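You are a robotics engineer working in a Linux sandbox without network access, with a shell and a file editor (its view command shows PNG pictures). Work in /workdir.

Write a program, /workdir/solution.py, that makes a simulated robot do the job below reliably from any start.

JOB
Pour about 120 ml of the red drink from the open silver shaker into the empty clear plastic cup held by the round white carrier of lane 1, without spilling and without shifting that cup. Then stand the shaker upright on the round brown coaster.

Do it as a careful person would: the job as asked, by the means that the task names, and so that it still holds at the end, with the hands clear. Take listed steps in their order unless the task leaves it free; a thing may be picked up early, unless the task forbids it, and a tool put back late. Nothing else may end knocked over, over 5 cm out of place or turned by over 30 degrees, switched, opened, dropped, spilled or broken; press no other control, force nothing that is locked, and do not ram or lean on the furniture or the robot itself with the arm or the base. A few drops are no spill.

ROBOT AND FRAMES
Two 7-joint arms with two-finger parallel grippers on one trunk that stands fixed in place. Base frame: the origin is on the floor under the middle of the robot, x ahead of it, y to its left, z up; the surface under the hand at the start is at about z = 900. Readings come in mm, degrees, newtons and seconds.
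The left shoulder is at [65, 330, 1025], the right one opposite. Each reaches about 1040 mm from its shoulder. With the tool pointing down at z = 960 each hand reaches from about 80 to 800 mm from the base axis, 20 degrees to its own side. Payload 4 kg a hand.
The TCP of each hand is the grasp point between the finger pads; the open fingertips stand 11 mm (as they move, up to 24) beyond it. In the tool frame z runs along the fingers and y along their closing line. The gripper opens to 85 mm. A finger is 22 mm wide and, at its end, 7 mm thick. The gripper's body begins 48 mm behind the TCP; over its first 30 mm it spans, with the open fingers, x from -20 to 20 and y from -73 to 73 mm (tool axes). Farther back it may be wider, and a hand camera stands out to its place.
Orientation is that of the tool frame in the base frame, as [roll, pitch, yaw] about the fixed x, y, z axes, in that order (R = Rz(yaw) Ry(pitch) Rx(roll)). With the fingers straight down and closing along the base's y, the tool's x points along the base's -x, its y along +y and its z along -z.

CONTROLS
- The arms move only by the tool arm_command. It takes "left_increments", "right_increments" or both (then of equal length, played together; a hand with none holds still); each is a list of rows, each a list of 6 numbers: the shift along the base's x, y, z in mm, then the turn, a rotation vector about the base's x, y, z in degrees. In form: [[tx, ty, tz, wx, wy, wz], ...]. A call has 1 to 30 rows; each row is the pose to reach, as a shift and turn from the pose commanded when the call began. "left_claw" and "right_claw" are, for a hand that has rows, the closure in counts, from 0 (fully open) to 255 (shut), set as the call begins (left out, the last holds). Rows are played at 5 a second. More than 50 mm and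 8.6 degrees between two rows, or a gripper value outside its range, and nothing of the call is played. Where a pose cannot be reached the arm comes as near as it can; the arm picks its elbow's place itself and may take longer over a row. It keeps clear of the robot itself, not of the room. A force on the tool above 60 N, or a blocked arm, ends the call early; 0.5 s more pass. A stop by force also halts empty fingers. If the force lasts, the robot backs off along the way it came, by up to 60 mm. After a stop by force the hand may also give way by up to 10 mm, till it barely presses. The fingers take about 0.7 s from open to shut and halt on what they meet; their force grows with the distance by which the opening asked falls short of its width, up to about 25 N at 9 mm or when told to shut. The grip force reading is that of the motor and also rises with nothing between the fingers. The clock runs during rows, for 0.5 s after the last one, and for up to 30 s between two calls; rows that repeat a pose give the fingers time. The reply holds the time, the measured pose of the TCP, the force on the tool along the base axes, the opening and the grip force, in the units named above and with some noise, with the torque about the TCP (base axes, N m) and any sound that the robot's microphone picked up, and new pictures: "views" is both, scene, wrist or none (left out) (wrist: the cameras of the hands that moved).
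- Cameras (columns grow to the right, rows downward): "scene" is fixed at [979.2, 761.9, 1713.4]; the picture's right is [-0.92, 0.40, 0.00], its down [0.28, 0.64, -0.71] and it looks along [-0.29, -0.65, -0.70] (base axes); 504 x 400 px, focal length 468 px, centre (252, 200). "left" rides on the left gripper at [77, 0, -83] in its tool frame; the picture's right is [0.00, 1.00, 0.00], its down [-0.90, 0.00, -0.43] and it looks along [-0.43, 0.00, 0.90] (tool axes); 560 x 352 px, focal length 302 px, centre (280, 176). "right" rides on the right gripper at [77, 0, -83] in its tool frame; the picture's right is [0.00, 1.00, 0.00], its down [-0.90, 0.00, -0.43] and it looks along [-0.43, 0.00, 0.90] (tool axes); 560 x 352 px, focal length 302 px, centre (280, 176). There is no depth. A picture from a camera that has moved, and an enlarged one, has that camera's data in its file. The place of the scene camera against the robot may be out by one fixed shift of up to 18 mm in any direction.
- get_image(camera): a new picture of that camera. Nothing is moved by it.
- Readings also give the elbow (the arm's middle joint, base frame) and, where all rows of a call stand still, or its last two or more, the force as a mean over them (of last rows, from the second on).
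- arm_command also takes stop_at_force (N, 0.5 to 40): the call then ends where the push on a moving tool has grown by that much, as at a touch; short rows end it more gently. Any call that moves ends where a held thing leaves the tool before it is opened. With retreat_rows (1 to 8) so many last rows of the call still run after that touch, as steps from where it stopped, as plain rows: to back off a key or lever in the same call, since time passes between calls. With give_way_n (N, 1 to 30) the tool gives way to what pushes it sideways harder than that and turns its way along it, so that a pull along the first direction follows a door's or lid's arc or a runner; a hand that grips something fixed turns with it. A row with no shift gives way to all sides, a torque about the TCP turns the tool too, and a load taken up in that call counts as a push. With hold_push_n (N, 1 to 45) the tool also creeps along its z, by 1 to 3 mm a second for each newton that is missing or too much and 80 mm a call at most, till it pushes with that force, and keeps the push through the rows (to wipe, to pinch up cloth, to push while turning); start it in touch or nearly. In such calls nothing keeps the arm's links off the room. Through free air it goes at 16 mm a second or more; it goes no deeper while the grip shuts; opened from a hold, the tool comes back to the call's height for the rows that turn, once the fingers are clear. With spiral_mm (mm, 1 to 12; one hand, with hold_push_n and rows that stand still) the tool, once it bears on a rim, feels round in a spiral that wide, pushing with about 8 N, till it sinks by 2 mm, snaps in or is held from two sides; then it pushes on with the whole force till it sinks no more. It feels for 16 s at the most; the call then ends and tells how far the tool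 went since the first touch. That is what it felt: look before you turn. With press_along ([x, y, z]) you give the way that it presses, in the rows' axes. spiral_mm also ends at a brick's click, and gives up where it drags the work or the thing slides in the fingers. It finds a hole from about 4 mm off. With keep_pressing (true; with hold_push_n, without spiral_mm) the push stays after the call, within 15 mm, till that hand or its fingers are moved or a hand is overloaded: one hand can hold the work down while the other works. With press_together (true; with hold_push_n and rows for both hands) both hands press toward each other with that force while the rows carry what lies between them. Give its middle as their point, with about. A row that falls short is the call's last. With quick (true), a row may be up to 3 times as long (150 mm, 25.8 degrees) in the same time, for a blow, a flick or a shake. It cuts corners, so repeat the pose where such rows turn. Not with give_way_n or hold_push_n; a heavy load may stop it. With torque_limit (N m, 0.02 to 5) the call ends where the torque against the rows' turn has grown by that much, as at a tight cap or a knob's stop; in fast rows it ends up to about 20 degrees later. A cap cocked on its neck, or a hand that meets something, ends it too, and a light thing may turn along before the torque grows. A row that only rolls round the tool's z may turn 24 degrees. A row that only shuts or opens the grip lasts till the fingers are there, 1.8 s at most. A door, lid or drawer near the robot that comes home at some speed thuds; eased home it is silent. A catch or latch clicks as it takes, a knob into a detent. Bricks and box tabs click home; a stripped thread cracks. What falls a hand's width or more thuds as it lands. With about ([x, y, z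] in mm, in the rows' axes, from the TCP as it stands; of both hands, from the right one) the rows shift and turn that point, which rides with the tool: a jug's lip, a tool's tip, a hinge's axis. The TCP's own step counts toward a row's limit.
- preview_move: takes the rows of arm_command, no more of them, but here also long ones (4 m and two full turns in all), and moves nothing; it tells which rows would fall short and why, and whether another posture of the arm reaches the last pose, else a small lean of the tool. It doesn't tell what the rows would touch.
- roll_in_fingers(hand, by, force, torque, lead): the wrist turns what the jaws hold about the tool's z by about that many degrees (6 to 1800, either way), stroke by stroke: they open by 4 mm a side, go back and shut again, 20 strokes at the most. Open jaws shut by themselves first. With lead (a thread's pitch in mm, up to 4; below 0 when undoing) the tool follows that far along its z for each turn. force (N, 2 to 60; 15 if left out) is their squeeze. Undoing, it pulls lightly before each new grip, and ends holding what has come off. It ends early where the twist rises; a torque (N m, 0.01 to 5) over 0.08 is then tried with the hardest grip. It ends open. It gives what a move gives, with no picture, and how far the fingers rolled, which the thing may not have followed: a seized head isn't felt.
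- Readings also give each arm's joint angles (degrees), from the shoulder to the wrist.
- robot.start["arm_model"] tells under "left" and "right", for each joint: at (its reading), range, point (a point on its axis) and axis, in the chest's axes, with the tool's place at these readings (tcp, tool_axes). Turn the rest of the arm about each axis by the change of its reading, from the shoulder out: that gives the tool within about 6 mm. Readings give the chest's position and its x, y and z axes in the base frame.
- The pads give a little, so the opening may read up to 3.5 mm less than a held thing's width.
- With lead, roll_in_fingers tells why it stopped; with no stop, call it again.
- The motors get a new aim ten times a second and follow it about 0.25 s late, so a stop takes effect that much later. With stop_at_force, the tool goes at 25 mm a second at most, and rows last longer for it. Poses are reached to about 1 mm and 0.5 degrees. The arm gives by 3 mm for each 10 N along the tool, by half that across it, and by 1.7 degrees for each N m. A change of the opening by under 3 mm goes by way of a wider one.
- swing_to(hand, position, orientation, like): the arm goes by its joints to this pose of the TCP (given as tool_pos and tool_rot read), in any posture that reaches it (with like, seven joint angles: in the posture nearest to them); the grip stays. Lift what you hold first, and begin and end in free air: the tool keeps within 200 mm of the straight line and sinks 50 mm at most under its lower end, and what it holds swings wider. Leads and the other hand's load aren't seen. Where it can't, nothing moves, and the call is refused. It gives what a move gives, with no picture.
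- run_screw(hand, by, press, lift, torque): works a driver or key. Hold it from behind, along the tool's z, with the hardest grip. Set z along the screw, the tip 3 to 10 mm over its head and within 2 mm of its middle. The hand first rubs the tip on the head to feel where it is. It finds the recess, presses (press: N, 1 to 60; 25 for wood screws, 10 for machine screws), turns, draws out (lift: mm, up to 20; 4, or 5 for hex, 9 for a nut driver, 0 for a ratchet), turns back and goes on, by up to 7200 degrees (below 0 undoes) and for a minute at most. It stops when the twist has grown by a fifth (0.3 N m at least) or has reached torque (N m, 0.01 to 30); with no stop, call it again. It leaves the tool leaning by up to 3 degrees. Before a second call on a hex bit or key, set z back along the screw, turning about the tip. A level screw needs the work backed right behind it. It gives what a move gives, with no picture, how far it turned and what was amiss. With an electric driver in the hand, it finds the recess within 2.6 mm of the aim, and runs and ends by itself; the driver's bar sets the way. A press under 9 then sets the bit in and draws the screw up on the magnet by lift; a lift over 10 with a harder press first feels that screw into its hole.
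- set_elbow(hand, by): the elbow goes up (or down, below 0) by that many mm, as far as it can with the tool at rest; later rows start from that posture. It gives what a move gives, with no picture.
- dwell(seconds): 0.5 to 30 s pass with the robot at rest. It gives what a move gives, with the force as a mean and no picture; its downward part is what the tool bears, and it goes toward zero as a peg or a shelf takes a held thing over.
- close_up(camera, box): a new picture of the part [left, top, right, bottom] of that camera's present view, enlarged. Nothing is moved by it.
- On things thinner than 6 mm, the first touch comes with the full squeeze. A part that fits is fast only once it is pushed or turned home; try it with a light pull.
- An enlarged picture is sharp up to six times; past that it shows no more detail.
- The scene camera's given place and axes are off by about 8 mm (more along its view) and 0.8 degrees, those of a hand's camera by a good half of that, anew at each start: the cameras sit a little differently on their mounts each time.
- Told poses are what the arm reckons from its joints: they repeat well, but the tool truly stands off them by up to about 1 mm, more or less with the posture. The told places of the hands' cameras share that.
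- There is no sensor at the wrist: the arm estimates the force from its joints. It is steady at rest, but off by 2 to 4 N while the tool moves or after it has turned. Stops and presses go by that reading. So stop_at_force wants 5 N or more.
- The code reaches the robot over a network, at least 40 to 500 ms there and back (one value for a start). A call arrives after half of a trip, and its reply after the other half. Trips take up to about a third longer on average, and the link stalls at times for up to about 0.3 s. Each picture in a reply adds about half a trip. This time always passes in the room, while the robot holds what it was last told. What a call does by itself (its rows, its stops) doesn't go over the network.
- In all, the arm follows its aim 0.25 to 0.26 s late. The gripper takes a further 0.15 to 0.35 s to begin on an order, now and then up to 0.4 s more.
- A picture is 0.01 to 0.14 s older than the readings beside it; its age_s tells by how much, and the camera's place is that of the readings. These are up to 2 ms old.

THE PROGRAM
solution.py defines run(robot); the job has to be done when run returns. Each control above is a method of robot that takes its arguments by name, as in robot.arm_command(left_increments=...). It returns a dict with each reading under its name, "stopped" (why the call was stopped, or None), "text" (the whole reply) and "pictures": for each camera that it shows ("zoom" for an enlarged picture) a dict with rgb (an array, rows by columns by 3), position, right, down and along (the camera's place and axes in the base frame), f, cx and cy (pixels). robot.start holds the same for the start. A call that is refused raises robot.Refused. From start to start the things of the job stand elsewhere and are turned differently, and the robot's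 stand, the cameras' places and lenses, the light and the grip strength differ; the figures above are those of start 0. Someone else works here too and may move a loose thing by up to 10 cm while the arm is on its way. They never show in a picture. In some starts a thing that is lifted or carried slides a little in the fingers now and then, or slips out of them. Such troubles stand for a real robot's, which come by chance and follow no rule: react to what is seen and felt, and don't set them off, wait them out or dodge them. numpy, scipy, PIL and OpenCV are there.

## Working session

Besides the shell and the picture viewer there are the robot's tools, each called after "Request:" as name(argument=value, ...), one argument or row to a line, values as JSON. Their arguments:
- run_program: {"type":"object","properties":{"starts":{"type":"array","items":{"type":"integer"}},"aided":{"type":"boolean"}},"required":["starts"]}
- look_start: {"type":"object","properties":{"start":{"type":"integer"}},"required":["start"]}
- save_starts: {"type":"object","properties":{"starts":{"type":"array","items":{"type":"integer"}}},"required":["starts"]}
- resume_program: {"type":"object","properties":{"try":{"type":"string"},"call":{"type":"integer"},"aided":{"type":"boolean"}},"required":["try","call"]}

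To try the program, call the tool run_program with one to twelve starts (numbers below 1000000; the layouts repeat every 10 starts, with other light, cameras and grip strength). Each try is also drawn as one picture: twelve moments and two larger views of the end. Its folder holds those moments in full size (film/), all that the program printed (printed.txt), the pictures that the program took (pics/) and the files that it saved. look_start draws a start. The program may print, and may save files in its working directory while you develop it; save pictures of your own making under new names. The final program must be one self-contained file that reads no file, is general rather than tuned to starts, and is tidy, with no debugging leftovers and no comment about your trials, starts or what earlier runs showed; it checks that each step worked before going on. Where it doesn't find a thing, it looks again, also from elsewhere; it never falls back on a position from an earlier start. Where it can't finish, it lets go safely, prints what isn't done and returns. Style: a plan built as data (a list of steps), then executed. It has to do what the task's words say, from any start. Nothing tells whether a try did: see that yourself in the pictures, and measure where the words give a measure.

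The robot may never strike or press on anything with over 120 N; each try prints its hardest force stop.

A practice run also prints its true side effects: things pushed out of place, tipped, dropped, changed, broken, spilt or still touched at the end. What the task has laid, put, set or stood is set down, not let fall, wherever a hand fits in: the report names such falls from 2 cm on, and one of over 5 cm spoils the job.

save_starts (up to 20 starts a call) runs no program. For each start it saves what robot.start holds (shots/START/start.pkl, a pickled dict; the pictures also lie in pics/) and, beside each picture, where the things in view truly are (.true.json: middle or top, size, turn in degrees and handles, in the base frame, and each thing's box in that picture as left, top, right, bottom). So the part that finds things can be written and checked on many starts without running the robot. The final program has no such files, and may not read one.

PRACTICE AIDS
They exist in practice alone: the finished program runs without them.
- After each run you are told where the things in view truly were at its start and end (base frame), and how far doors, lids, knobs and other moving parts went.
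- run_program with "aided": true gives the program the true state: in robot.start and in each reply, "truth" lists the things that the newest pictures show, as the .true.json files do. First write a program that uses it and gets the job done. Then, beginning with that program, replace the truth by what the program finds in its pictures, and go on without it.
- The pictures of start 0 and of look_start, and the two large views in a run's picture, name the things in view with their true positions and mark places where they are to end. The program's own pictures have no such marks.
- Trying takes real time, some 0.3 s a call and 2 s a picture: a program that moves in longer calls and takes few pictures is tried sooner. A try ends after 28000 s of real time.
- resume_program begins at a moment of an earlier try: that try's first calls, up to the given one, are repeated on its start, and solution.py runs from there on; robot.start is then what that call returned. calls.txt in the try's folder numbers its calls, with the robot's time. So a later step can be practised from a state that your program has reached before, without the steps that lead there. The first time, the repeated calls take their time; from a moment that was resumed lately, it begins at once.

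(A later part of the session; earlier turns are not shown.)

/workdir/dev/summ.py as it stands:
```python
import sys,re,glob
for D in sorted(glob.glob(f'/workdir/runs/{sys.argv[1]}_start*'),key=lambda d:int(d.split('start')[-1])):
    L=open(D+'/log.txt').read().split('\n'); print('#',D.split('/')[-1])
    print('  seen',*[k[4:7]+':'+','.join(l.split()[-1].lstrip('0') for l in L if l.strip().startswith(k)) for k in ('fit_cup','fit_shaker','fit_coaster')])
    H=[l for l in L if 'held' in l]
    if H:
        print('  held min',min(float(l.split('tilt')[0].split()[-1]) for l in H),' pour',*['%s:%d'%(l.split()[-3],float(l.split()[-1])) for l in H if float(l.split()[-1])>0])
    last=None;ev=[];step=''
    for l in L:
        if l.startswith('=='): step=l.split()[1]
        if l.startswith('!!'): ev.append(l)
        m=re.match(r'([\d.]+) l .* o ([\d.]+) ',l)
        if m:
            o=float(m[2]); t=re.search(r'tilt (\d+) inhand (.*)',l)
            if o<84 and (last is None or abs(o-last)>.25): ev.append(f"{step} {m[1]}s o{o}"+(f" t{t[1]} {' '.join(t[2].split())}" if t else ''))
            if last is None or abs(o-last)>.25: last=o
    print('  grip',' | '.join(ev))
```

Request:
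run_program(
  starts=[0,3,9],
  aided=true,
)

```text
start 0: the program ran to its end; ended at 185 s after 99 calls; force stops 0; side effects: spilled 7 ml or g; something was spilt; picture: runs/006_start0/film.png
truly, at the start (base frame, mm): steel shaker middle [775.0, 391.0, 979.0], turned -124.0 degrees; plastic cup middle [940.0, -74.0, 937.0], turned -28.0 degrees; coaster middle [1067.0, 258.0, 903.0], turned -115.0 degrees; first lane key middle [245.0, -68.0, 904.0], slid to -0.0 (shut 0.0, open 3.0); second lane key middle [245.0, -337.0, 904.0], slid to -0.0 (shut 0.0, open 3.0)
truly, at the end (base frame, mm): steel shaker middle [1063.0, 257.0, 985.0], turned -93.0 degrees; plastic cup middle [940.0, -74.0, 937.0], turned -28.0 degrees; coaster middle [1068.0, 258.0, 903.0], turned -115.0 degrees; second cup carrier middle [910.0, -325.0, 868.0], slid to 0.0 (shut 0.0, open 609.0); first cup carrier middle [940.0, -74.0, 868.0], slid to 0.0 (shut 0.0, open 641.0)
truly, parts that move: first lane key slides from 0 (shut) to 3 (open) mm: -0 at the start, -0 to -0 on the way, -0 at the end; second lane key slides from 0 (shut) to 3 (open) mm: -0 at the start, -0 to -0 on the way, -0 at the end; second cup carrier slides from 0 (shut) to 609 (open) mm: 0 at the start, 0 to 0 on the way, 0 at the end; first cup carrier slides from 0 (shut) to 641 (open) mm: 0 at the start, 0 to 0 on the way, 0 at the end; third cup carrier slides from 0 (shut) to 591 (open) mm: 0 at the start, 0 to 0 on the way, 0 at the end
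The cup holds about 126 ml.
The shaker stands on the coaster.

start 3: the program ran to its end; ended at 147 s after 93 calls; force stops 0; side effects: none; picture: runs/006_start3/film.png
truly, at the start (base frame, mm): steel shaker middle [492.0, 303.0, 979.0], turned 156.0 degrees; plastic cup middle [940.0, -124.0, 937.0], turned -28.0 degrees; coaster middle [739.0, 269.0, 903.0], turned 178.0 degrees; first lane key middle [245.0, -118.0, 904.0], slid to -0.0 (shut 0.0, open 3.0)
truly, at the end (base frame, mm): steel shaker middle [738.0, 268.0, 985.0], turned 122.0 degrees; plastic cup middle [940.0, -124.0, 937.0], turned -28.0 degrees; coaster middle [740.0, 269.0, 903.0], turned 178.0 degrees
truly, parts that move: first lane key slides from 0 (shut) to 3 (open) mm: -0 at the start, -0 to -0 on the way, -0 at the end; second cup carrier slides from 0 (shut) to 609 (open) mm: 0 at the start, 0 to 0 on the way, 0 at the end; first cup carrier slides from 0 (shut) to 641 (open) mm: 0 at the start, 0 to 0 on the way, 0 at the end; third cup carrier slides from 0 (shut) to 591 (open) mm: 0 at the start, 0 to 0 on the way, 0 at the end
The cup holds about 119 ml.
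The shaker stands on the coaster.

start 9: the program ran to its end; ended at 81 s after 31 calls; force stops 0; side effects: shaker tipped; shaker is still touched; picture: runs/006_start9/film.png
truly, at the start (base frame, mm): steel shaker middle [576.0, 326.0, 979.0], turned -145.0 degrees; plastic cup middle [990.0, -124.0, 937.0], turned -28.0 degrees; coaster middle [760.0, 135.0, 903.0], turned 43.0 degrees; first lane key middle [295.0, -118.0, 904.0], slid to -0.0 (shut 0.0, open 3.0); cup of red drink middle [538.0, 555.0, 941.0], turned -70.0 degrees; second lane key middle [295.0, -387.0, 904.0], slid to -0.0 (shut 0.0, open 3.0)
truly, at the end (base frame, mm): steel shaker middle [991.0, 40.0, 975.0], turned 169.0 degrees; plastic cup middle [990.0, -124.0, 937.0], turned -28.0 degrees; coaster middle [760.0, 135.0, 903.0], turned 43.0 degrees; first cup carrier middle [990.0, -124.0, 868.0], slid to 0.0 (shut 0.0, open 641.0); second cup carrier middle [960.0, -375.0, 868.0], slid to 0.0 (shut 0.0, open 609.0); third cup carrier middle [945.0, -624.0, 868.0], slid to 0.0 (shut 0.0, open 591.0)
truly, parts that move: first lane key slides from 0 (shut) to 3 (open) mm: -0 at the start, -0 to -0 on the way, -0 at the end; second lane key slides from 0 (shut) to 3 (open) mm: -0 at the start, -0 to -0 on the way, -0 at the end; second cup carrier slides from 0 (shut) to 609 (open) mm: 0 at the start, 0 to 0 on the way, 0 at the end; first cup carrier slides from 0 (shut) to 641 (open) mm: 0 at the start, 0 to 0 on the way, 0 at the end; third cup carrier slides from 0 (shut) to 591 (open) mm: 0 at the start, 0 to 0 on the way, 0 at the end
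Could not bring it to the cup: the left arm stopped short: stopped in row 9 (left hand): the arm was blocked; the commanded pose is now the measured one
Could not clear the hand: the left arm stopped short: stopped in row 8 (left hand): the arm was blocked; the commanded pose is now the measured one
The cup holds about 0 ml.
Not done: pouring 120 ml into the cup.
Not done: standing the shaker on the coaster.
```

```bash
cd /workdir/dev && python3 summ.py 006
```

```text
# 006_start0
  seen cup:.64,.85 sha:.99,1.0,.94,.85,.72 coa:1.0,1.0,.75
  held min 0.89  pour 66.0:15 67.0:20 68.0:34 69.0:47 70.0:60 71.0:59 72.0:91 72.1:95 72.9:104 73.2:111 73.3:113 73.4:120 44.0:126
  grip pick 65.1s o71.6 t0 [13.3 0.1 3.5]
# 006_start3
  seen cup:.6,.97 sha:1.0,.99,.89,.64,.78 coa:1.0,.67,.68
  held min 0.93  pour 68.0:24 69.0:32 70.0:48 71.0:67 72.0:85 72.4:84 73.4:102 73.5:116 44.0:119
  grip pick 56.7s o72.0 t0 [12. 1. -1.4] | bring 65.2s o71.6 t1 [12.7 1.8 0.1]
# 006_start9
  seen cup:.64,.9 sha:1.0,.99,.85,.75 coa:1.0,1.0
  held min 1.0  pour
  grip pick 60.6s o72.0 t0 [13. 0.1 4.8] | !! Trouble('the left arm stopped short: stopped in row 9 (left hand): the arm was blocked; the commanded pose is now the measured one')
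```

```bash
cd /workdir/dev; wc -l *.py; cat p1_base.py p2_see.py
```

```text
    24 e1.py
    54 e2.py
     8 ed.py
    53 fing.py
    32 geo.py
    25 geo2.py
    37 geo3.py
    42 kin.py
    11 mont.py
    34 mot.py
   187 p1_base.py
   215 p2_see.py
   157 p3_arm.py
   415 p4_job.py
    44 shim.py
   974 sol.py
    18 strips.py
    17 summ.py
    11 t1.py
    24 t2.py
    22 util.py
  2404 total
"""Pour 120 ml from the shaker into the cup of lane 1, then stand the shaker on the coaster.

The left hand handles the shaker. The right hand only carries the camera that watches the
shaker's lip and the level in the cup. Lengths are in mm, angles in degrees, volumes in ml.
"""
from collections import namedtuple

import cv2
import numpy as np
from scipy import ndimage
from scipy.optimize import least_squares
from scipy.spatial.transform import Rotation

WANTED_ML = 120.0

# Shapes of the things.
COUNTER_Z = 900.0
SHAKER_HEIGHT, SHAKER_RIM_R, SHAKER_MOUTH_R, SHAKER_FLARE_DEG = 157.0, 43.3, 40.9, 4.8
COASTER_R, COASTER_HEIGHT = 49.6, 6.0
CUP_RIM_Z, CUP_RIM_R, CUP_BEAD = COUNTER_Z + 77.5, 39.4, 3.0
CUP_DEPTH, CUP_FLOOR_R, CUP_FLARE = 80.5, 27.0, 0.125
CARRIER_Z, CARRIER_R = COUNTER_Z + 6.7, 38.7

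UP = np.array([0.0, 0.0, 1.0])


class Trouble(Exception):
    """A step did not work."""


# ---------------------------------------------------------------- geometry

def turn(vector):
    """Matrix of a rotation vector."""
    return Rotation.from_rotvec(vector, degrees=True).as_matrix()


def turn_between(first, second):
    """Rotation vector that takes one orientation to another."""
    return Rotation.from_matrix(second @ first.T).as_rotvec(degrees=True)


def unit(vector):
    return vector / np.linalg.norm(vector, axis=-1, keepdims=True)


def level(heading):
    """Level unit vector with this heading."""
    return np.array([np.cos(np.radians(heading)), np.sin(np.radians(heading)), 0.0])


def heading_of(vector):
    return np.degrees(np.arctan2(vector[1], vector[0]))


def at_height(point, z):
    return np.array([point[0], point[1], z], float)


def apart(first, second):
    """Distance as seen from above."""
    return float(np.hypot(first[0] - second[0], first[1] - second[1]))


def spokes(count, axis=UP):
    """Unit vectors all round an axis."""
    first = unit(np.cross(axis, np.eye(3)[np.argmin(np.abs(axis))]))
    angle = np.linspace(0, 2 * np.pi, count, endpoint=False)[:, None]
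    return np.cos(angle) * first + np.sin(angle) * np.cross(axis, first)


def grid_of(*axes):
    return np.stack(np.meshgrid(*axes, indexing="ij"), axis=-1)


# ---------------------------------------------------------------- pictures

CAMERA_AT = np.array([77.0, 0.0, -83.0])
CAMERA_AXES = np.array([[0, 1, 0], [-0.9028, 0, -0.43], [-0.43, 0, 0.9028]]).T


class Picture:
    """A picture with its camera. `mount` corrects the told camera: a shift, then a turn."""

    def __init__(self, camera, data, mount):
        axes = np.column_stack([data["right"], data["down"], data["along"]])
        self.camera = camera
        self.eye = np.asarray(data["position"], float) + axes @ mount[:3]
        self.axes = axes @ turn(mount[3:])
        self.f = data["f"]
        self.middle = np.array([data["cx"], data["cy"]])
        self.rgb = np.asarray(data["rgb"], np.float32)
        self.size = np.array(self.rgb.shape[1::-1])
        self.soft = cv2.GaussianBlur(self.rgb, (0, 0), 0.7)
        self.light = np.log(self.soft.mean(axis=2) + 10)

    def project(self, points):
        local = (points - self.eye) @ self.axes
        return self.middle + self.f * local[..., :2] / np.maximum(local[..., 2:], 1.0)

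    def scale(self, point):
        """Pixels per mm at a point."""
        return self.f / np.maximum((point - self.eye) @ self.axes[:, 2], 1.0)

    def shows(self, points):
        pixels = self.project(points)
        return np.all((pixels > 1) & (pixels < self.size - 1), axis=-1)

    def edge(self, points, along, outward):
        """Pixels and outward pixel normals of points on an edge."""
        pixels = self.project(points)
        normals = unit((self.project(points + along) - self.project(points - along))[:, ::-1] * [1, -1] + 1e-9)
        side = np.sum((self.project(points + outward) - pixels) * normals, axis=1, keepdims=True)
        return pixels, np.where(side < 0, -normals, normals)

    def circle(self, centre, radius, axis=UP):
        outward = spokes(72, axis)
        return self.edge(centre + radius * outward, np.cross(axis, outward), outward)


def sample(image, pixels):
    return ndimage.map_coordinates(image, [pixels[..., 1] - 0.5, pixels[..., 0] - 0.5], order=1, mode="nearest")


def rise(image, pixels, normals, width=1.0):
    """How much an image grows across an edge."""
    return sample(image, pixels + width * normals) - sample(image, pixels - width * normals)


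def fit_outline(outline, response, least, guess, slack, windows=(4, 2.5, 2.5), tolerance=1.0, expected=None):
    """Fit an outline's parameters to the edges near it. Also gives the share of it that was seen."""
    values = np.asarray(guess, float)
    expected = values if expected is None else expected
    for window in windows:
        pixels, normals = outline(values)
        offsets = np.arange(-window, window + 0.01, 0.25)
        strength = response(pixels[:, None] + normals[:, None] * offsets[:, None], normals[:, None])
        found = pixels + normals * offsets[strength.argmax(axis=1), None]
        strong = strength.max(axis=1) > least

        def misses(trial):
            return np.sum((outline(trial)[0] - found) * normals, axis=1)[strong]

        def costs(trial):
            miss = misses(trial)
            return np.r_[np.sign(miss) * np.sqrt(np.log1p((2 * miss / tolerance) ** 2)), (trial - expected) / slack]

        values = values + least_squares(lambda change: costs(values + change), 0 * values, x_scale=slack).x
    return values, np.sum(np.abs(misses(values)) < tolerance) / len(pixels)


# Edges of an open finger's pad in the tool frame: from, to, towards the lighter side, points.
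PAD_EDGES = [
    ((10.8, 44.5, 8.6), (10.8, 47.8, 8.6), (0, 0, 1), 4),
    ((10.8, 49.2, 6.6), (10.8, 49.2, 1.6), (0, 1, 0), 4),
    ((10.8, 49.2, -7.0), (10.8, 49.2, -23.0), (0, -1, 0), 6),
    ((10.8, 44.1, 6.5), (10.8, 44.1, -23.0), (0, 1, 0), 10),
    ((10.8, 45.0, -25.6), (10.8, 48.0, -25.6), (0, 0, 1), 4),
    ((7.0, 42.6, 11.7), (-5.0, 42.6, 11.7), (0, 0, 1), 6),
    ((-10.8, 42.6, 3.5), (-10.8, 42.6, -7.0), (-1, 0, 0), 6),
]


def measure_mount(data):
    """How a hand's camera sits on its mount, from where it sees the open fingers; or None."""
    points, along, lighter = [], [], []
    for mirror in np.array([[1, 1, 1], [1, -1, 1]]):
        for begin, end, side, count in PAD_EDGES:
            points += list(np.linspace(begin, end, count) * mirror)
            along += [unit(np.subtract(end, begin) * mirror)] * count
            lighter += [side * mirror] * count
    points, along, lighter = np.array(points), np.array(along), np.array(lighter)
    picture = Picture("hand", data, np.zeros(6))

    def outline(mount):
        picture.eye, picture.axes = CAMERA_AT + CAMERA_AXES @ mount[:3], CAMERA_AXES @ turn(mount[3:])
        return picture.edge(points, along, lighter)

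    normals = outline(np.zeros(6))[1]
    across = np.arange(-11.2, 11.3, 0.7)
    shifts = grid_of(across, across, np.arange(-18, 18.1, 1.5)).reshape(-1, 3)
    pixels = picture.project(points - (shifts @ CAMERA_AXES.T)[:, None])
    best = shifts[np.clip(rise(picture.light, pixels, normals, 2), -0.3, 0.3).mean(axis=1).argmax()]
    grey = picture.soft.mean(axis=2)
    mount, seen = fit_outline(outline, lambda at, normal: rise(grey, at, normal, 0.7), 2.0,
                              np.r_[best, 0, 0, 0], np.array([3, 3, 5, 0.2, 0.2, 0.3]))
    return mount if seen > 0.7 else None


# ---------------------------------------------------------------- finding things

def places(area, z, step):
    """Grid of points over an area (x from, x to, y from, y to)."""
    return grid_of(np.arange(area[0], area[1], step), np.arange(area[2], area[3], step), [z])[:, :, 0]


def round_about(point, reach):
    return point[0] - reach, point[0] + reach, point[1] - reach, point[1] + reach


def ring(picture, image, centres, radius, count=20, axis=UP):
    """An image's values on a ring round each centre."""
    return sample(image, picture.project(centres[..., None, :] + radius * spokes(count, axis)))


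def best_places(picture, centres, score, least, count=3):
    score = np.where(picture.shows(centres), score, -1.0)
    best = []
    while len(best) < count and score.max() > least:
        best.append(centres[np.unravel_index(score.argmax(), score.shape)])
        score[np.linalg.norm(centres - best[-1], axis=-1) < 30] = -1.0
    return best


def mouth_score(picture, centres, axis=UP, margin=5.0):
    """How much each place looks like the shaker's dark mouth, from 0 to 1."""
    inside = np.maximum(ring(picture, picture.light, centres, SHAKER_MOUTH_R - margin, axis=axis),
                        ring(picture, picture.light, centres, SHAKER_MOUTH_R / 2, axis=axis) - 0.3)
    outside = ring(picture, picture.light, centres, SHAKER_MOUTH_R + margin, axis=axis)
    return np.clip((outside - inside) / 0.8, 0, 1).mean(axis=-1)


def mouth_outline(picture, centre, axis=UP):
    """Inner outline of the shaker's rolled rim."""
    bead = (SHAKER_RIM_R - SHAKER_MOUTH_R) / 2
    pixels, normals = picture.circle(centre, SHAKER_MOUTH_R + bead, axis)
    return pixels - normals * bead * picture.scale(centre + SHAKER_MOUTH_R * spokes(len(pixels), axis))[:, None], normals


def mouth_edge(picture, centre):
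    """Response to the step from the dark inside of the shaker to its shiny rim."""
    width = (SHAKER_RIM_R - SHAKER_MOUTH_R) * picture.scale(centre)

    def response(pixels, normals):
        inner = rise(picture.light, pixels, normals)
        outer = np.abs(rise(picture.light, pixels + width * normals, normals))
        behind = np.abs(rise(picture.light, pixels - width * normals, normals))
        return inner + 0.5 * np.minimum(inner, outer) - 0.5 * behind
    return response


def spot_shaker(picture, area, foot_z=COUNTER_Z):
    centres = places(area, foot_z + SHAKER_HEIGHT, 4)
    return best_places(picture, centres, mouth_score(picture, centres), 0.55)


def spot_shaker_on_coaster(picture, area):
    return spot_shaker(picture, area, COUNTER_Z + COASTER_HEIGHT)


def fit_shaker(picture, guess):
    """Middle of the standing shaker's mouth, or None."""
    near = places(round_about(guess, 10), guess[2], 1).reshape(-1, 3)
    guess = near[mouth_score(picture, near, margin=2.0).argmax()]
    centre, seen = fit_outline(lambda at: mouth_outline(picture, at), mouth_edge(picture, guess), 0.15,
                               guess, np.array([20, 20, 4.0]), (6, 3, 3), tolerance=1.5)
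    standing = abs(centre[2] - COUNTER_Z - SHAKER_HEIGHT) < (40 if picture.camera == "scene" else 16)
    return centre if seen > 0.6 and standing else None


def brownness(picture, blur=0.7):
    red, green, blue = np.log(cv2.GaussianBlur(picture.rgb, (0, 0), blur) + 10).transpose(2, 0, 1)
    return red - (green + blue) / 2


def coaster_score(picture, centres, margin):
    brown = brownness(picture)
    browner = ring(picture, brown, centres, COASTER_R - margin) - ring(picture, brown, centres, COASTER_R + margin)
    lit = ring(picture, picture.light, centres, COASTER_R - 10) > np.percentile(picture.light, 70) - 0.8
    return (np.clip(browner / 0.25, 0, 1) * lit).mean(axis=-1)


def spot_coaster(picture, area):
    centres = places(area, COUNTER_Z + COASTER_HEIGHT, 5)
    return best_places(picture, centres, coaster_score(picture, centres, 8), 0.35)


def fit_coaster(picture, guess, least_seen=0.7):
    """Middle of the coaster's top, or None."""
    brown = brownness(picture, 1.5)
    outward = spokes(72)
    nearer = outward @ (picture.eye - guess) > COASTER_R
    shape = COASTER_R * outward - COASTER_HEIGHT / 2 * np.outer(nearer, UP)
    near = places(round_about(guess, 12), guess[2], 1.5).reshape(-1, 3)
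    guess = near[coaster_score(picture, near - COASTER_HEIGHT / 2 * UP, 4).argmax()]
    centre, seen = fit_outline(lambda at: picture.edge(at_height(at, guess[2]) + shape, np.cross(UP, outward), outward),
                               lambda at, normal: -rise(brown, at, normal, 2), 0.07,
                               guess[:2], np.array([20, 20.0]), (8, 4, 4), tolerance=2.0)
    return at_height(centre, guess[2]) if seen > least_seen else None


def fit_half_hidden_coaster(picture, guess):
    return fit_coaster(picture, guess, least_seen=0.4)


def line_score(picture, image, centres, radius, gap, full):
    """How much of a ring round each centre is a thin dark line in an image, up to 1."""
    inside, middle, outside = (ring(picture, image, centres, radius + off, 28) for off in (-gap, 0, gap))
    return np.clip((np.minimum(inside, outside) - middle) / full, 0, 1).mean(axis=-1)


def spot_cup(picture, area):
    """Places with a thin clear rim above a carrier's bright collar. Lane 1 is the leftmost."""
    centres = places(area, CUP_RIM_Z, 2)
    lines = -np.abs(picture.light - ndimage.median_filter(picture.light, 7))
    rim = line_score(picture, lines, centres, CUP_RIM_R, 5, 0.05)
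    collar = line_score(picture, -picture.light, places(area, CARRIER_Z, 2), CARRIER_R, 4, 0.08)
    best = best_places(picture, centres, np.sqrt(rim * ndimage.maximum_filter(collar, 9)), 0.25, count=4)
    return sorted(best, key=lambda place: -round((place[1] - best[0][1]) / 200))


def fit_cup(picture, guess, least_seen=0.38):
    """Middle of the clear cup's rim, or None."""
    matte = ndimage.grey_opening(picture.light, size=3)
    half = CUP_BEAD / 2 * picture.scale(guess)

    def bead(pixels, normals):
        beside = np.minimum(*(sample(matte, pixels + way * (half + 1.2) * normals) for way in (-1, 1)))
        return beside - sum(sample(matte, pixels + way * 0.6 * half * normals) for way in (-1, 1)) / 2

    near = places(round_about(guess, 12), guess[2], 0.75).reshape(-1, 3)
    pixels, normals = picture.circle(guess, CUP_RIM_R)
    shifted = picture.project(near[:, None] + CUP_RIM_R * spokes(len(pixels)))
    guess = near[np.clip(bead(shifted, normals), 0, 0.15).mean(axis=1).argmax()]
    centre, seen = fit_outline(lambda at: picture.circle(at, CUP_RIM_R), bead, 0.04,
                               guess, np.array([20, 20, 2.0]), (3, 2.5, 2.5))
    return centre if seen > least_seen else None


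def fit_held_mouth(picture, centre, axis, closing):
    """Middle and axis of the held shaker's mouth, near where they are expected; or None.

    Between the pads the shaker can slide, and it can lean about the fingers' closing line.
    """
    shifts = np.arange(-24, 24.1, 1.5)
    near = centre + grid_of(shifts, shifts, [-15, 0, 15]).reshape(-1, 3) @ picture.axes.T
    guess = near[mouth_score(picture, near, axis, margin=1.5).argmax()]
    frame = np.column_stack([axis, np.cross(axis, closing), closing])

    def mouth(values):
        return centre + frame @ values[:3], turn(values[3] * closing) @ axis

    values, seen = fit_outline(lambda trial: mouth_outline(picture, *mouth(trial)), mouth_edge(picture, centre), 0.15,
                               np.r_[(guess - centre) @ frame, 0], np.array([8, 8, 2, 2.0]), (6, 3, 3),
                               tolerance=1.5, expected=np.zeros(4))
    return mouth(values) if seen > 0.55 else None


DEPTHS = np.arange(0, CUP_DEPTH - 4, 0.25)


def cup_wall(picture, rim):
    """The cup's far wall unrolled, height by angle, in the colours that red drink swallows."""
    outward = np.array([level(heading_of(rim - picture.eye) + off) for off in np.arange(-50, 51, 2.5)])
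    wall = rim + (DEPTHS - CUP_DEPTH)[:, None, None] * UP + (CUP_FLOOR_R + CUP_FLARE * DEPTHS)[:, None, None] * outward
    return sample(np.log(picture.soft[..., 1:].mean(axis=2) + 10), picture.project(wall))


def drink_in_cup(wall, empty_wall):
    """Volume up to the height where the wall stops being darker than that of the empty cup."""
    drink = np.percentile(empty_wall, 90) - 1.0
    evidence = np.clip(empty_wall - wall, 0, 1) - np.maximum((empty_wall - drink) / 2, 0.05)
    depth = DEPTHS[np.cumsum(np.median(evidence, axis=1)).argmax()]
    top = CUP_FLOOR_R + CUP_FLARE * depth
    return np.pi * depth * (CUP_FLOOR_R ** 2 + CUP_FLOOR_R * top + top ** 2) / 3000


class Clutter:
    """What stands on the counter: the space through which no picture shows bare counter."""

    AREA, CELL = (200, 1300, -300, 950), 10
    LAYERS = [(COUNTER_Z + 45, COUNTER_Z + 100), (COUNTER_Z + 120, COUNTER_Z + 320)]
    LANE_STRIP = 170

    def __init__(self, pictures, cup, own_things):
        bare = [self.bare_counter(picture) for picture in pictures]
        self.gaps = []
        for z, top in self.LAYERS:
            cells = places(self.AREA, z, self.CELL)
            shown = np.array([picture.shows(cells) for picture in pictures])
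            clear = np.array([sample(mask, picture.project(cells)) > 0.5 for picture, mask in zip(pictures, bare)])
            taken = (shown.sum(axis=0) >= 2) & ~(shown & clear).any(axis=0) & (cells[..., 1] > cup[1] + self.LANE_STRIP)
            for thing in own_things:
                taken &= np.linalg.norm(cells[..., :2] - thing[:2], axis=-1) > 85
            taken = ndimage.binary_opening(taken, np.ones((3, 3)))
            if z < cup[2]:
                taken |= np.linalg.norm(cells[..., :2] - cup[:2], axis=-1) < CUP_RIM_R + 5
            if taken.any():
                self.gaps.append((self.CELL * ndimage.distance_transform_edt(~taken), top))

    @staticmethod
    def bare_counter(picture):
        brown = brownness(picture)
        busy = ndimage.morphological_gradient(picture.light, size=3) > 0.25
        odd = (picture.light < np.percentile(picture.light, 70) - 0.6) | (brown > np.median(brown) + 0.3) | busy
        return 1 - ndimage.grey_closing(odd.astype(np.float32), size=7)

    def gap(self, points):
        """Distance from each point to the nearest thing."""
        cells = ((points[:, :2] - self.AREA[::2]) / self.CELL).T
        return np.min([np.hypot(ndimage.map_coordinates(gaps, cells, order=1, mode="nearest"),
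                                np.maximum(points[:, 2] - top, 0)) for gaps, top in self.gaps], axis=0)
```

```bash
cd /workdir/dev; cat p3_arm.py; cat shim.py build.sh ed.py summ.py
```

```text
# ---------------------------------------------------------------- arms

Pose = namedtuple("Pose", "position rotation")
CAMERA_DIP = 25.5
UPPER_ARM, FOREARM, HAND = 421.0, 314.5, 309.5


def facing(heading, pitch):
    """Tool orientation with a level closing line and the camera on top; pitch is downward."""
    fingers = np.cos(np.radians(pitch)) * level(heading) - np.sin(np.radians(pitch)) * UP
    closing = level(heading - 90)
    return np.column_stack([np.cross(closing, fingers), closing, fingers])


def viewpoint(eye, heading, dip, roll=0.0):
    """Tool pose that puts the hand's camera at `eye`, looking along a heading and down by `dip`."""
    rotation = turn(roll * facing(heading, dip)[:, 2]) @ facing(heading, dip - CAMERA_DIP)
    return Pose(np.asarray(eye, float) - rotation @ CAMERA_AT, rotation)


def shifted(pose, back=0.0, up=0.0):
    return Pose(pose.position - back * level(heading_of(pose.rotation[:, 2])) + up * UP, pose.rotation)


def easing(rows):
    """Shares of a move, row by row, that begin and end gently."""
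    rows = int(np.clip(np.ceil(rows), 2, 30))
    return (1 - np.cos(np.pi * np.arange(1, rows + 1) / rows)) / 2


def path_between(begin, end, speed, bow=0.0):
    """Rows from one pose to another, bowed to the left by `bow`."""
    way, swivel = end.position - begin.position, turn_between(begin.rotation, end.rotation)
    aside = bow * level(heading_of(way) + 90)
    rows = max(5 * (np.linalg.norm(way) + abs(bow)) / speed, np.linalg.norm(swivel) / 4)
    return [Pose(begin.position + share * way + np.sin(np.pi * share) * aside, turn(share * swivel) @ begin.rotation)
            for share in easing(rows)]


class Arm:
    """One arm: its model, its last reading and the pose that it was last told."""

    def __init__(self, robot, side):
        self.robot, self.side, self.reading = robot, side, robot.start
        model = robot.start["arm_model"][side]
        chest, origin = np.array(robot.start["chest axes"]), np.array(robot.start["chest position"])
        self.home, self.limits = np.array(model["at"]), np.array(model["range"]).T
        self.points, self.axes = np.array(model["point"]) @ chest + origin, unit(np.array(model["axis"]) @ chest)
        self.tool = Pose(np.array(model["tcp"]) @ chest + origin, (np.array(model["tool_axes"]) @ chest).T)
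        self.shoulder = at_height(self.points[0], self.points[1][2])
        self.pose = self.measured()

    def read(self, name):
        return self.reading[f"{self.side}_{name}"]

    def measured(self):
        return Pose(np.array(self.read("tool_pos"), float),
                    Rotation.from_euler("xyz", self.read("tool_rot"), degrees=True).as_matrix())

    def forward(self, angles):
        """Tool pose and Jacobian at these joint angles."""
        rotation, shift, points, axes = np.eye(3), np.zeros(3), [], []
        for point, axis, angle in zip(self.points, self.axes, angles - self.home):
            points.append(rotation @ point + shift)
            axes.append(rotation @ axis)
            rotation = rotation @ turn(angle * axis)
            shift = points[-1] - rotation @ point
        pose = Pose(rotation @ self.tool.position + shift, rotation @ self.tool.rotation)
        return pose, np.vstack([np.cross(axes, pose.position - points).T, HAND * np.array(axes).T])

    def posture(self, pose):
        """Joint angles for a pose, with the elbow up and the wrist least twisted."""
        azimuth = heading_of(pose.position - HAND * pose.rotation[:, 2] - self.shoulder) * np.sign(self.axes[0, 2])
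        solutions = []
        for bend in (-50, 50):
            angles = np.array([azimuth, 25, 0, 95, 0, bend, 0], float)
            for _ in range(100):
                reached, jacobian = self.forward(angles)
                jacobian[:, 2] = 0
                miss = np.r_[pose.position - reached.position,
                             HAND * np.radians(turn_between(reached.rotation, pose.rotation))]
                if np.linalg.norm(miss) < 3:
                    solutions.append(angles)
                    break
                change = np.degrees(jacobian.T @ np.linalg.solve(jacobian @ jacobian.T + 400 * np.eye(6), miss))
                angles = np.clip(angles + change * min(1, 12 / np.abs(change).max()), *self.limits)
        if not solutions:
            raise Trouble(f"the {self.side} arm does not reach {np.round(pose.position)}")
        return min(solutions, key=lambda found: abs(found[4]) + 90 * (found[5] > 0))

    def skeleton(self, pose):
        """Wrist and raised elbow at a pose."""
        wrist = pose.position - HAND * pose.rotation[:, 2]
        span, out = np.linalg.norm(wrist - self.shoulder), unit(wrist - self.shoulder)
        along = (UPPER_ARM ** 2 - FOREARM ** 2 + span ** 2) / (2 * span)
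        lift = np.sqrt(max(UPPER_ARM ** 2 - along ** 2, 0))
        return wrist, self.shoulder + along * out + lift * unit(UP - out[2] * out)

    def room(self, pose, clutter):
        """Least gap between the clutter and the hand or forearm."""
        wrist, elbow = self.skeleton(pose)
        hand = pose.position - np.outer([0, 55, 130, 200, 260, HAND], pose.rotation[:, 2])
        forearm = wrist + np.outer([0.25, 0.5, 0.75, 1], elbow - wrist)
        return np.min(clutter.gap(np.vstack([hand, forearm])) - [52, 75, 48, 48, 52, 62, 52, 48, 48, 62])

    def strain(self, pose, clutter):
        """0 for an easy pose; about 1 where the arm comes to a joint's end or touches something."""
        wrist, elbow = self.skeleton(pose)
        span = np.linalg.norm(wrist - self.shoulder)
        bend = np.degrees(np.arccos(np.clip(unit(wrist - elbow) @ pose.rotation[:, 2], -1, 1)))
        shares = [(335 - span) / 80, (span - 695) / 38, (bend - 95) / 20, (260 - wrist[0]) / 130,
                  (90 - self.room(pose, clutter)) / 90 if clutter else 0]
        return np.sum(np.maximum(shares, 0) ** 3)

    def arrive(self, reading, pose, may_touch=False):
        self.reading, self.pose = reading, pose
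        reached = self.measured()
        off = (np.linalg.norm(reached.position - pose.position) > 12
               or np.linalg.norm(turn_between(reached.rotation, pose.rotation)) > 4)
        if reading["stopped"] or off:
            self.pose = reached
            if not may_touch:
                raise Trouble(f"the {self.side} arm stopped short: {reading['stopped'] or 'out of reach'}")

    def swing(self, pose):
        """Go through free air to a pose, in the elbow-up posture; in two halves if it must be."""
        goal = self.posture(pose)
        try:
            self.swing_like(pose, goal)
        except self.robot.Refused:
            midway = (goal + self.read("joint angles")) / 2
            position, rotation = self.forward(midway)[0]
            lowest = min(pose.position[2], self.pose.position[2])
            self.swing_like(Pose(at_height(position, max(position[2], lowest)), rotation), midway)
            self.swing_like(pose, goal)

    def swing_like(self, pose, angles):
        reading = self.robot.swing_to(
            hand=self.side, position=pose.position.tolist(), like=angles.tolist(),
            orientation=Rotation.from_matrix(pose.rotation).as_euler("xyz", degrees=True).tolist())
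        self.arrive(reading, pose)

    def follow(self, poses, may_touch=False, **options):
        rows = [np.r_[position - self.pose.position, turn_between(self.pose.rotation, rotation)].tolist()
                for position, rotation in poses]
        self.arrive(self.robot.arm_command(**{f"{self.side}_increments": rows}, **options), poses[-1], may_touch)

    def glide(self, pose, speed=120.0, **options):
        self.follow(path_between(self.pose, pose, speed), **options)

    def set_fingers(self, closure):
        self.follow([self.pose] * 2, may_touch=True, **{f"{self.side}_claw": closure})

    def rest(self, seconds):
        self.reading = self.robot.dwell(seconds=seconds)


# ---- development logging
np.set_printoptions(precision=1,suppress=True,linewidth=200)
_LOG=[]
def _log(*a): _LOG.append(' '.join(str(x) for x in a))
_fo=fit_outline; _seen=[0]
def fit_outline(*a,**k):
    v,s=_fo(*a,**k); _seen[0]=round(float(s),2); return v,s
def _wrap(n):
    f=globals()[n]
    def g(*a,**k):
        r=f(*a,**k); _log('   ',n,getattr(a[0],'camera',''),np.array(r) if n.startswith('spot') else r,_seen[0] if n[:3] in('fit','mea') else ''); return r
    globals()[n]=g
for _n in 'measure_mount fit_shaker fit_coaster fit_cup'.split(): _wrap(_n)
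_fh=fit_held_mouth
def fit_held_mouth(p,c,a,cl):
    r=_fh(p,c,a,cl)
    _log('    held',None if r is None else ((r[0]-c)@np.column_stack([a,np.cross(a,cl),cl]),round(float(np.degrees(np.cross(a,r[1])@cl)),1)),_seen[0],'tilt %.1f ml %.1f'%(_J[0].tilt,_J[0].poured)); return r
_ar=Arm.arrive
def _arrive(s,r,pose,may_touch=False):
    s.reading=r; m=s.measured(); T={t['name']:t for t in r.get('truth') or []}; x=''
    if 'steel shaker' in T and s.side=='left':
        t=T['steel shaker']; x='sh %s tilt %s inhand %s'%(t['centre'],t['tilt'],m.rotation.T@(t['centre']-m.position))
    _log(r['clock'],s.side[0],pose.position,'h%.0f'%heading_of(pose.rotation[:,2]),'err',m.position-pose.position,np.round(s.read('joint angles')).astype(int),'Fz',s.read('contact_force')[2],'o',s.read('opening'),r['stopped'] or '',x)
    _ar(s,r,pose,may_touch)
Arm.arrive=_arrive
_J=[]; _ji=Job.__init__
def _init(s,r): _ji(s,r); _J[:]=[s]
Job.__init__=_init
def _st(st):
    def f(j):
        _log('==',st.name)
        try: st.action(j)
        except Exception as e: _log('!!',repr(e)); raise
        if st.name.startswith('survey'):
            import pickle; pickle.dump(j.clutter.gaps,open('gaps.pkl','wb'))
    return st._replace(action=f)
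PLAN=[_st(s) for s in PLAN]
_run=run
def run(robot):
    _LOG.clear()
    try: _run(robot)
    finally: open('log.txt','w').write('\n'.join(_LOG)+'\n')
cd /workdir/dev; cat p1_base.py p2_see.py p3_arm.py p4_job.py > sol.py
if [ "$1" = final ]; then cp sol.py ../solution.py; else cat sol.py shim.py > ../solution.py; fi
def sub(f,*pairs):
    s=open(f).read()
    for a,b in zip(pairs[::2],pairs[1::2]):
        assert s.count(a)==1,(f,s.count(a),a)
        s=s.replace(a,b)
    open(f,'w').write(s)
def between(f,a,b,new):
    s=open(f).read(); i=s.index(a); j=s.index(b,i); open(f,'w').write(s[:i]+new+s[j:])
import sys,re,glob
for D in sorted(glob.glob(f'/workdir/runs/{sys.argv[1]}_start*'),key=lambda d:int(d.split('start')[-1])):
    L=open(D+'/log.txt').read().split('\n'); print('#',D.split('/')[-1])
    print('  seen',*[k[4:7]+':'+','.join(l.split()[-1].lstrip('0') for l in L if l.strip().startswith(k)) for k in ('fit_cup','fit_shaker','fit_coaster')])
    H=[l for l in L if 'held' in l]
    if H:
        print('  held min',min(float(l.split('tilt')[0].split()[-1]) for l in H),' pour',*['%s:%d'%(l.split()[-3],float(l.split()[-1])) for l in H if float(l.split()[-1])>0])
    last=None;ev=[];step=''
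    for l in L:
        if l.startswith('=='): step=l.split()[1]
        if l.startswith('!!'): ev.append(l)
        m=re.match(r'([\d.]+) l .* o ([\d.]+) ',l)
        if m:
            o=float(m[2]); t=re.search(r'tilt (\d+) inhand (.*)',l)
            if o<84 and (last is None or abs(o-last)>.25): ev.append(f"{step} {m[1]}s o{o}"+(f" t{t[1]} {' '.join(t[2].split())}" if t else ''))
            if last is None or abs(o-last)>.25: last=o
    print('  grip',' | '.join(ev))
```

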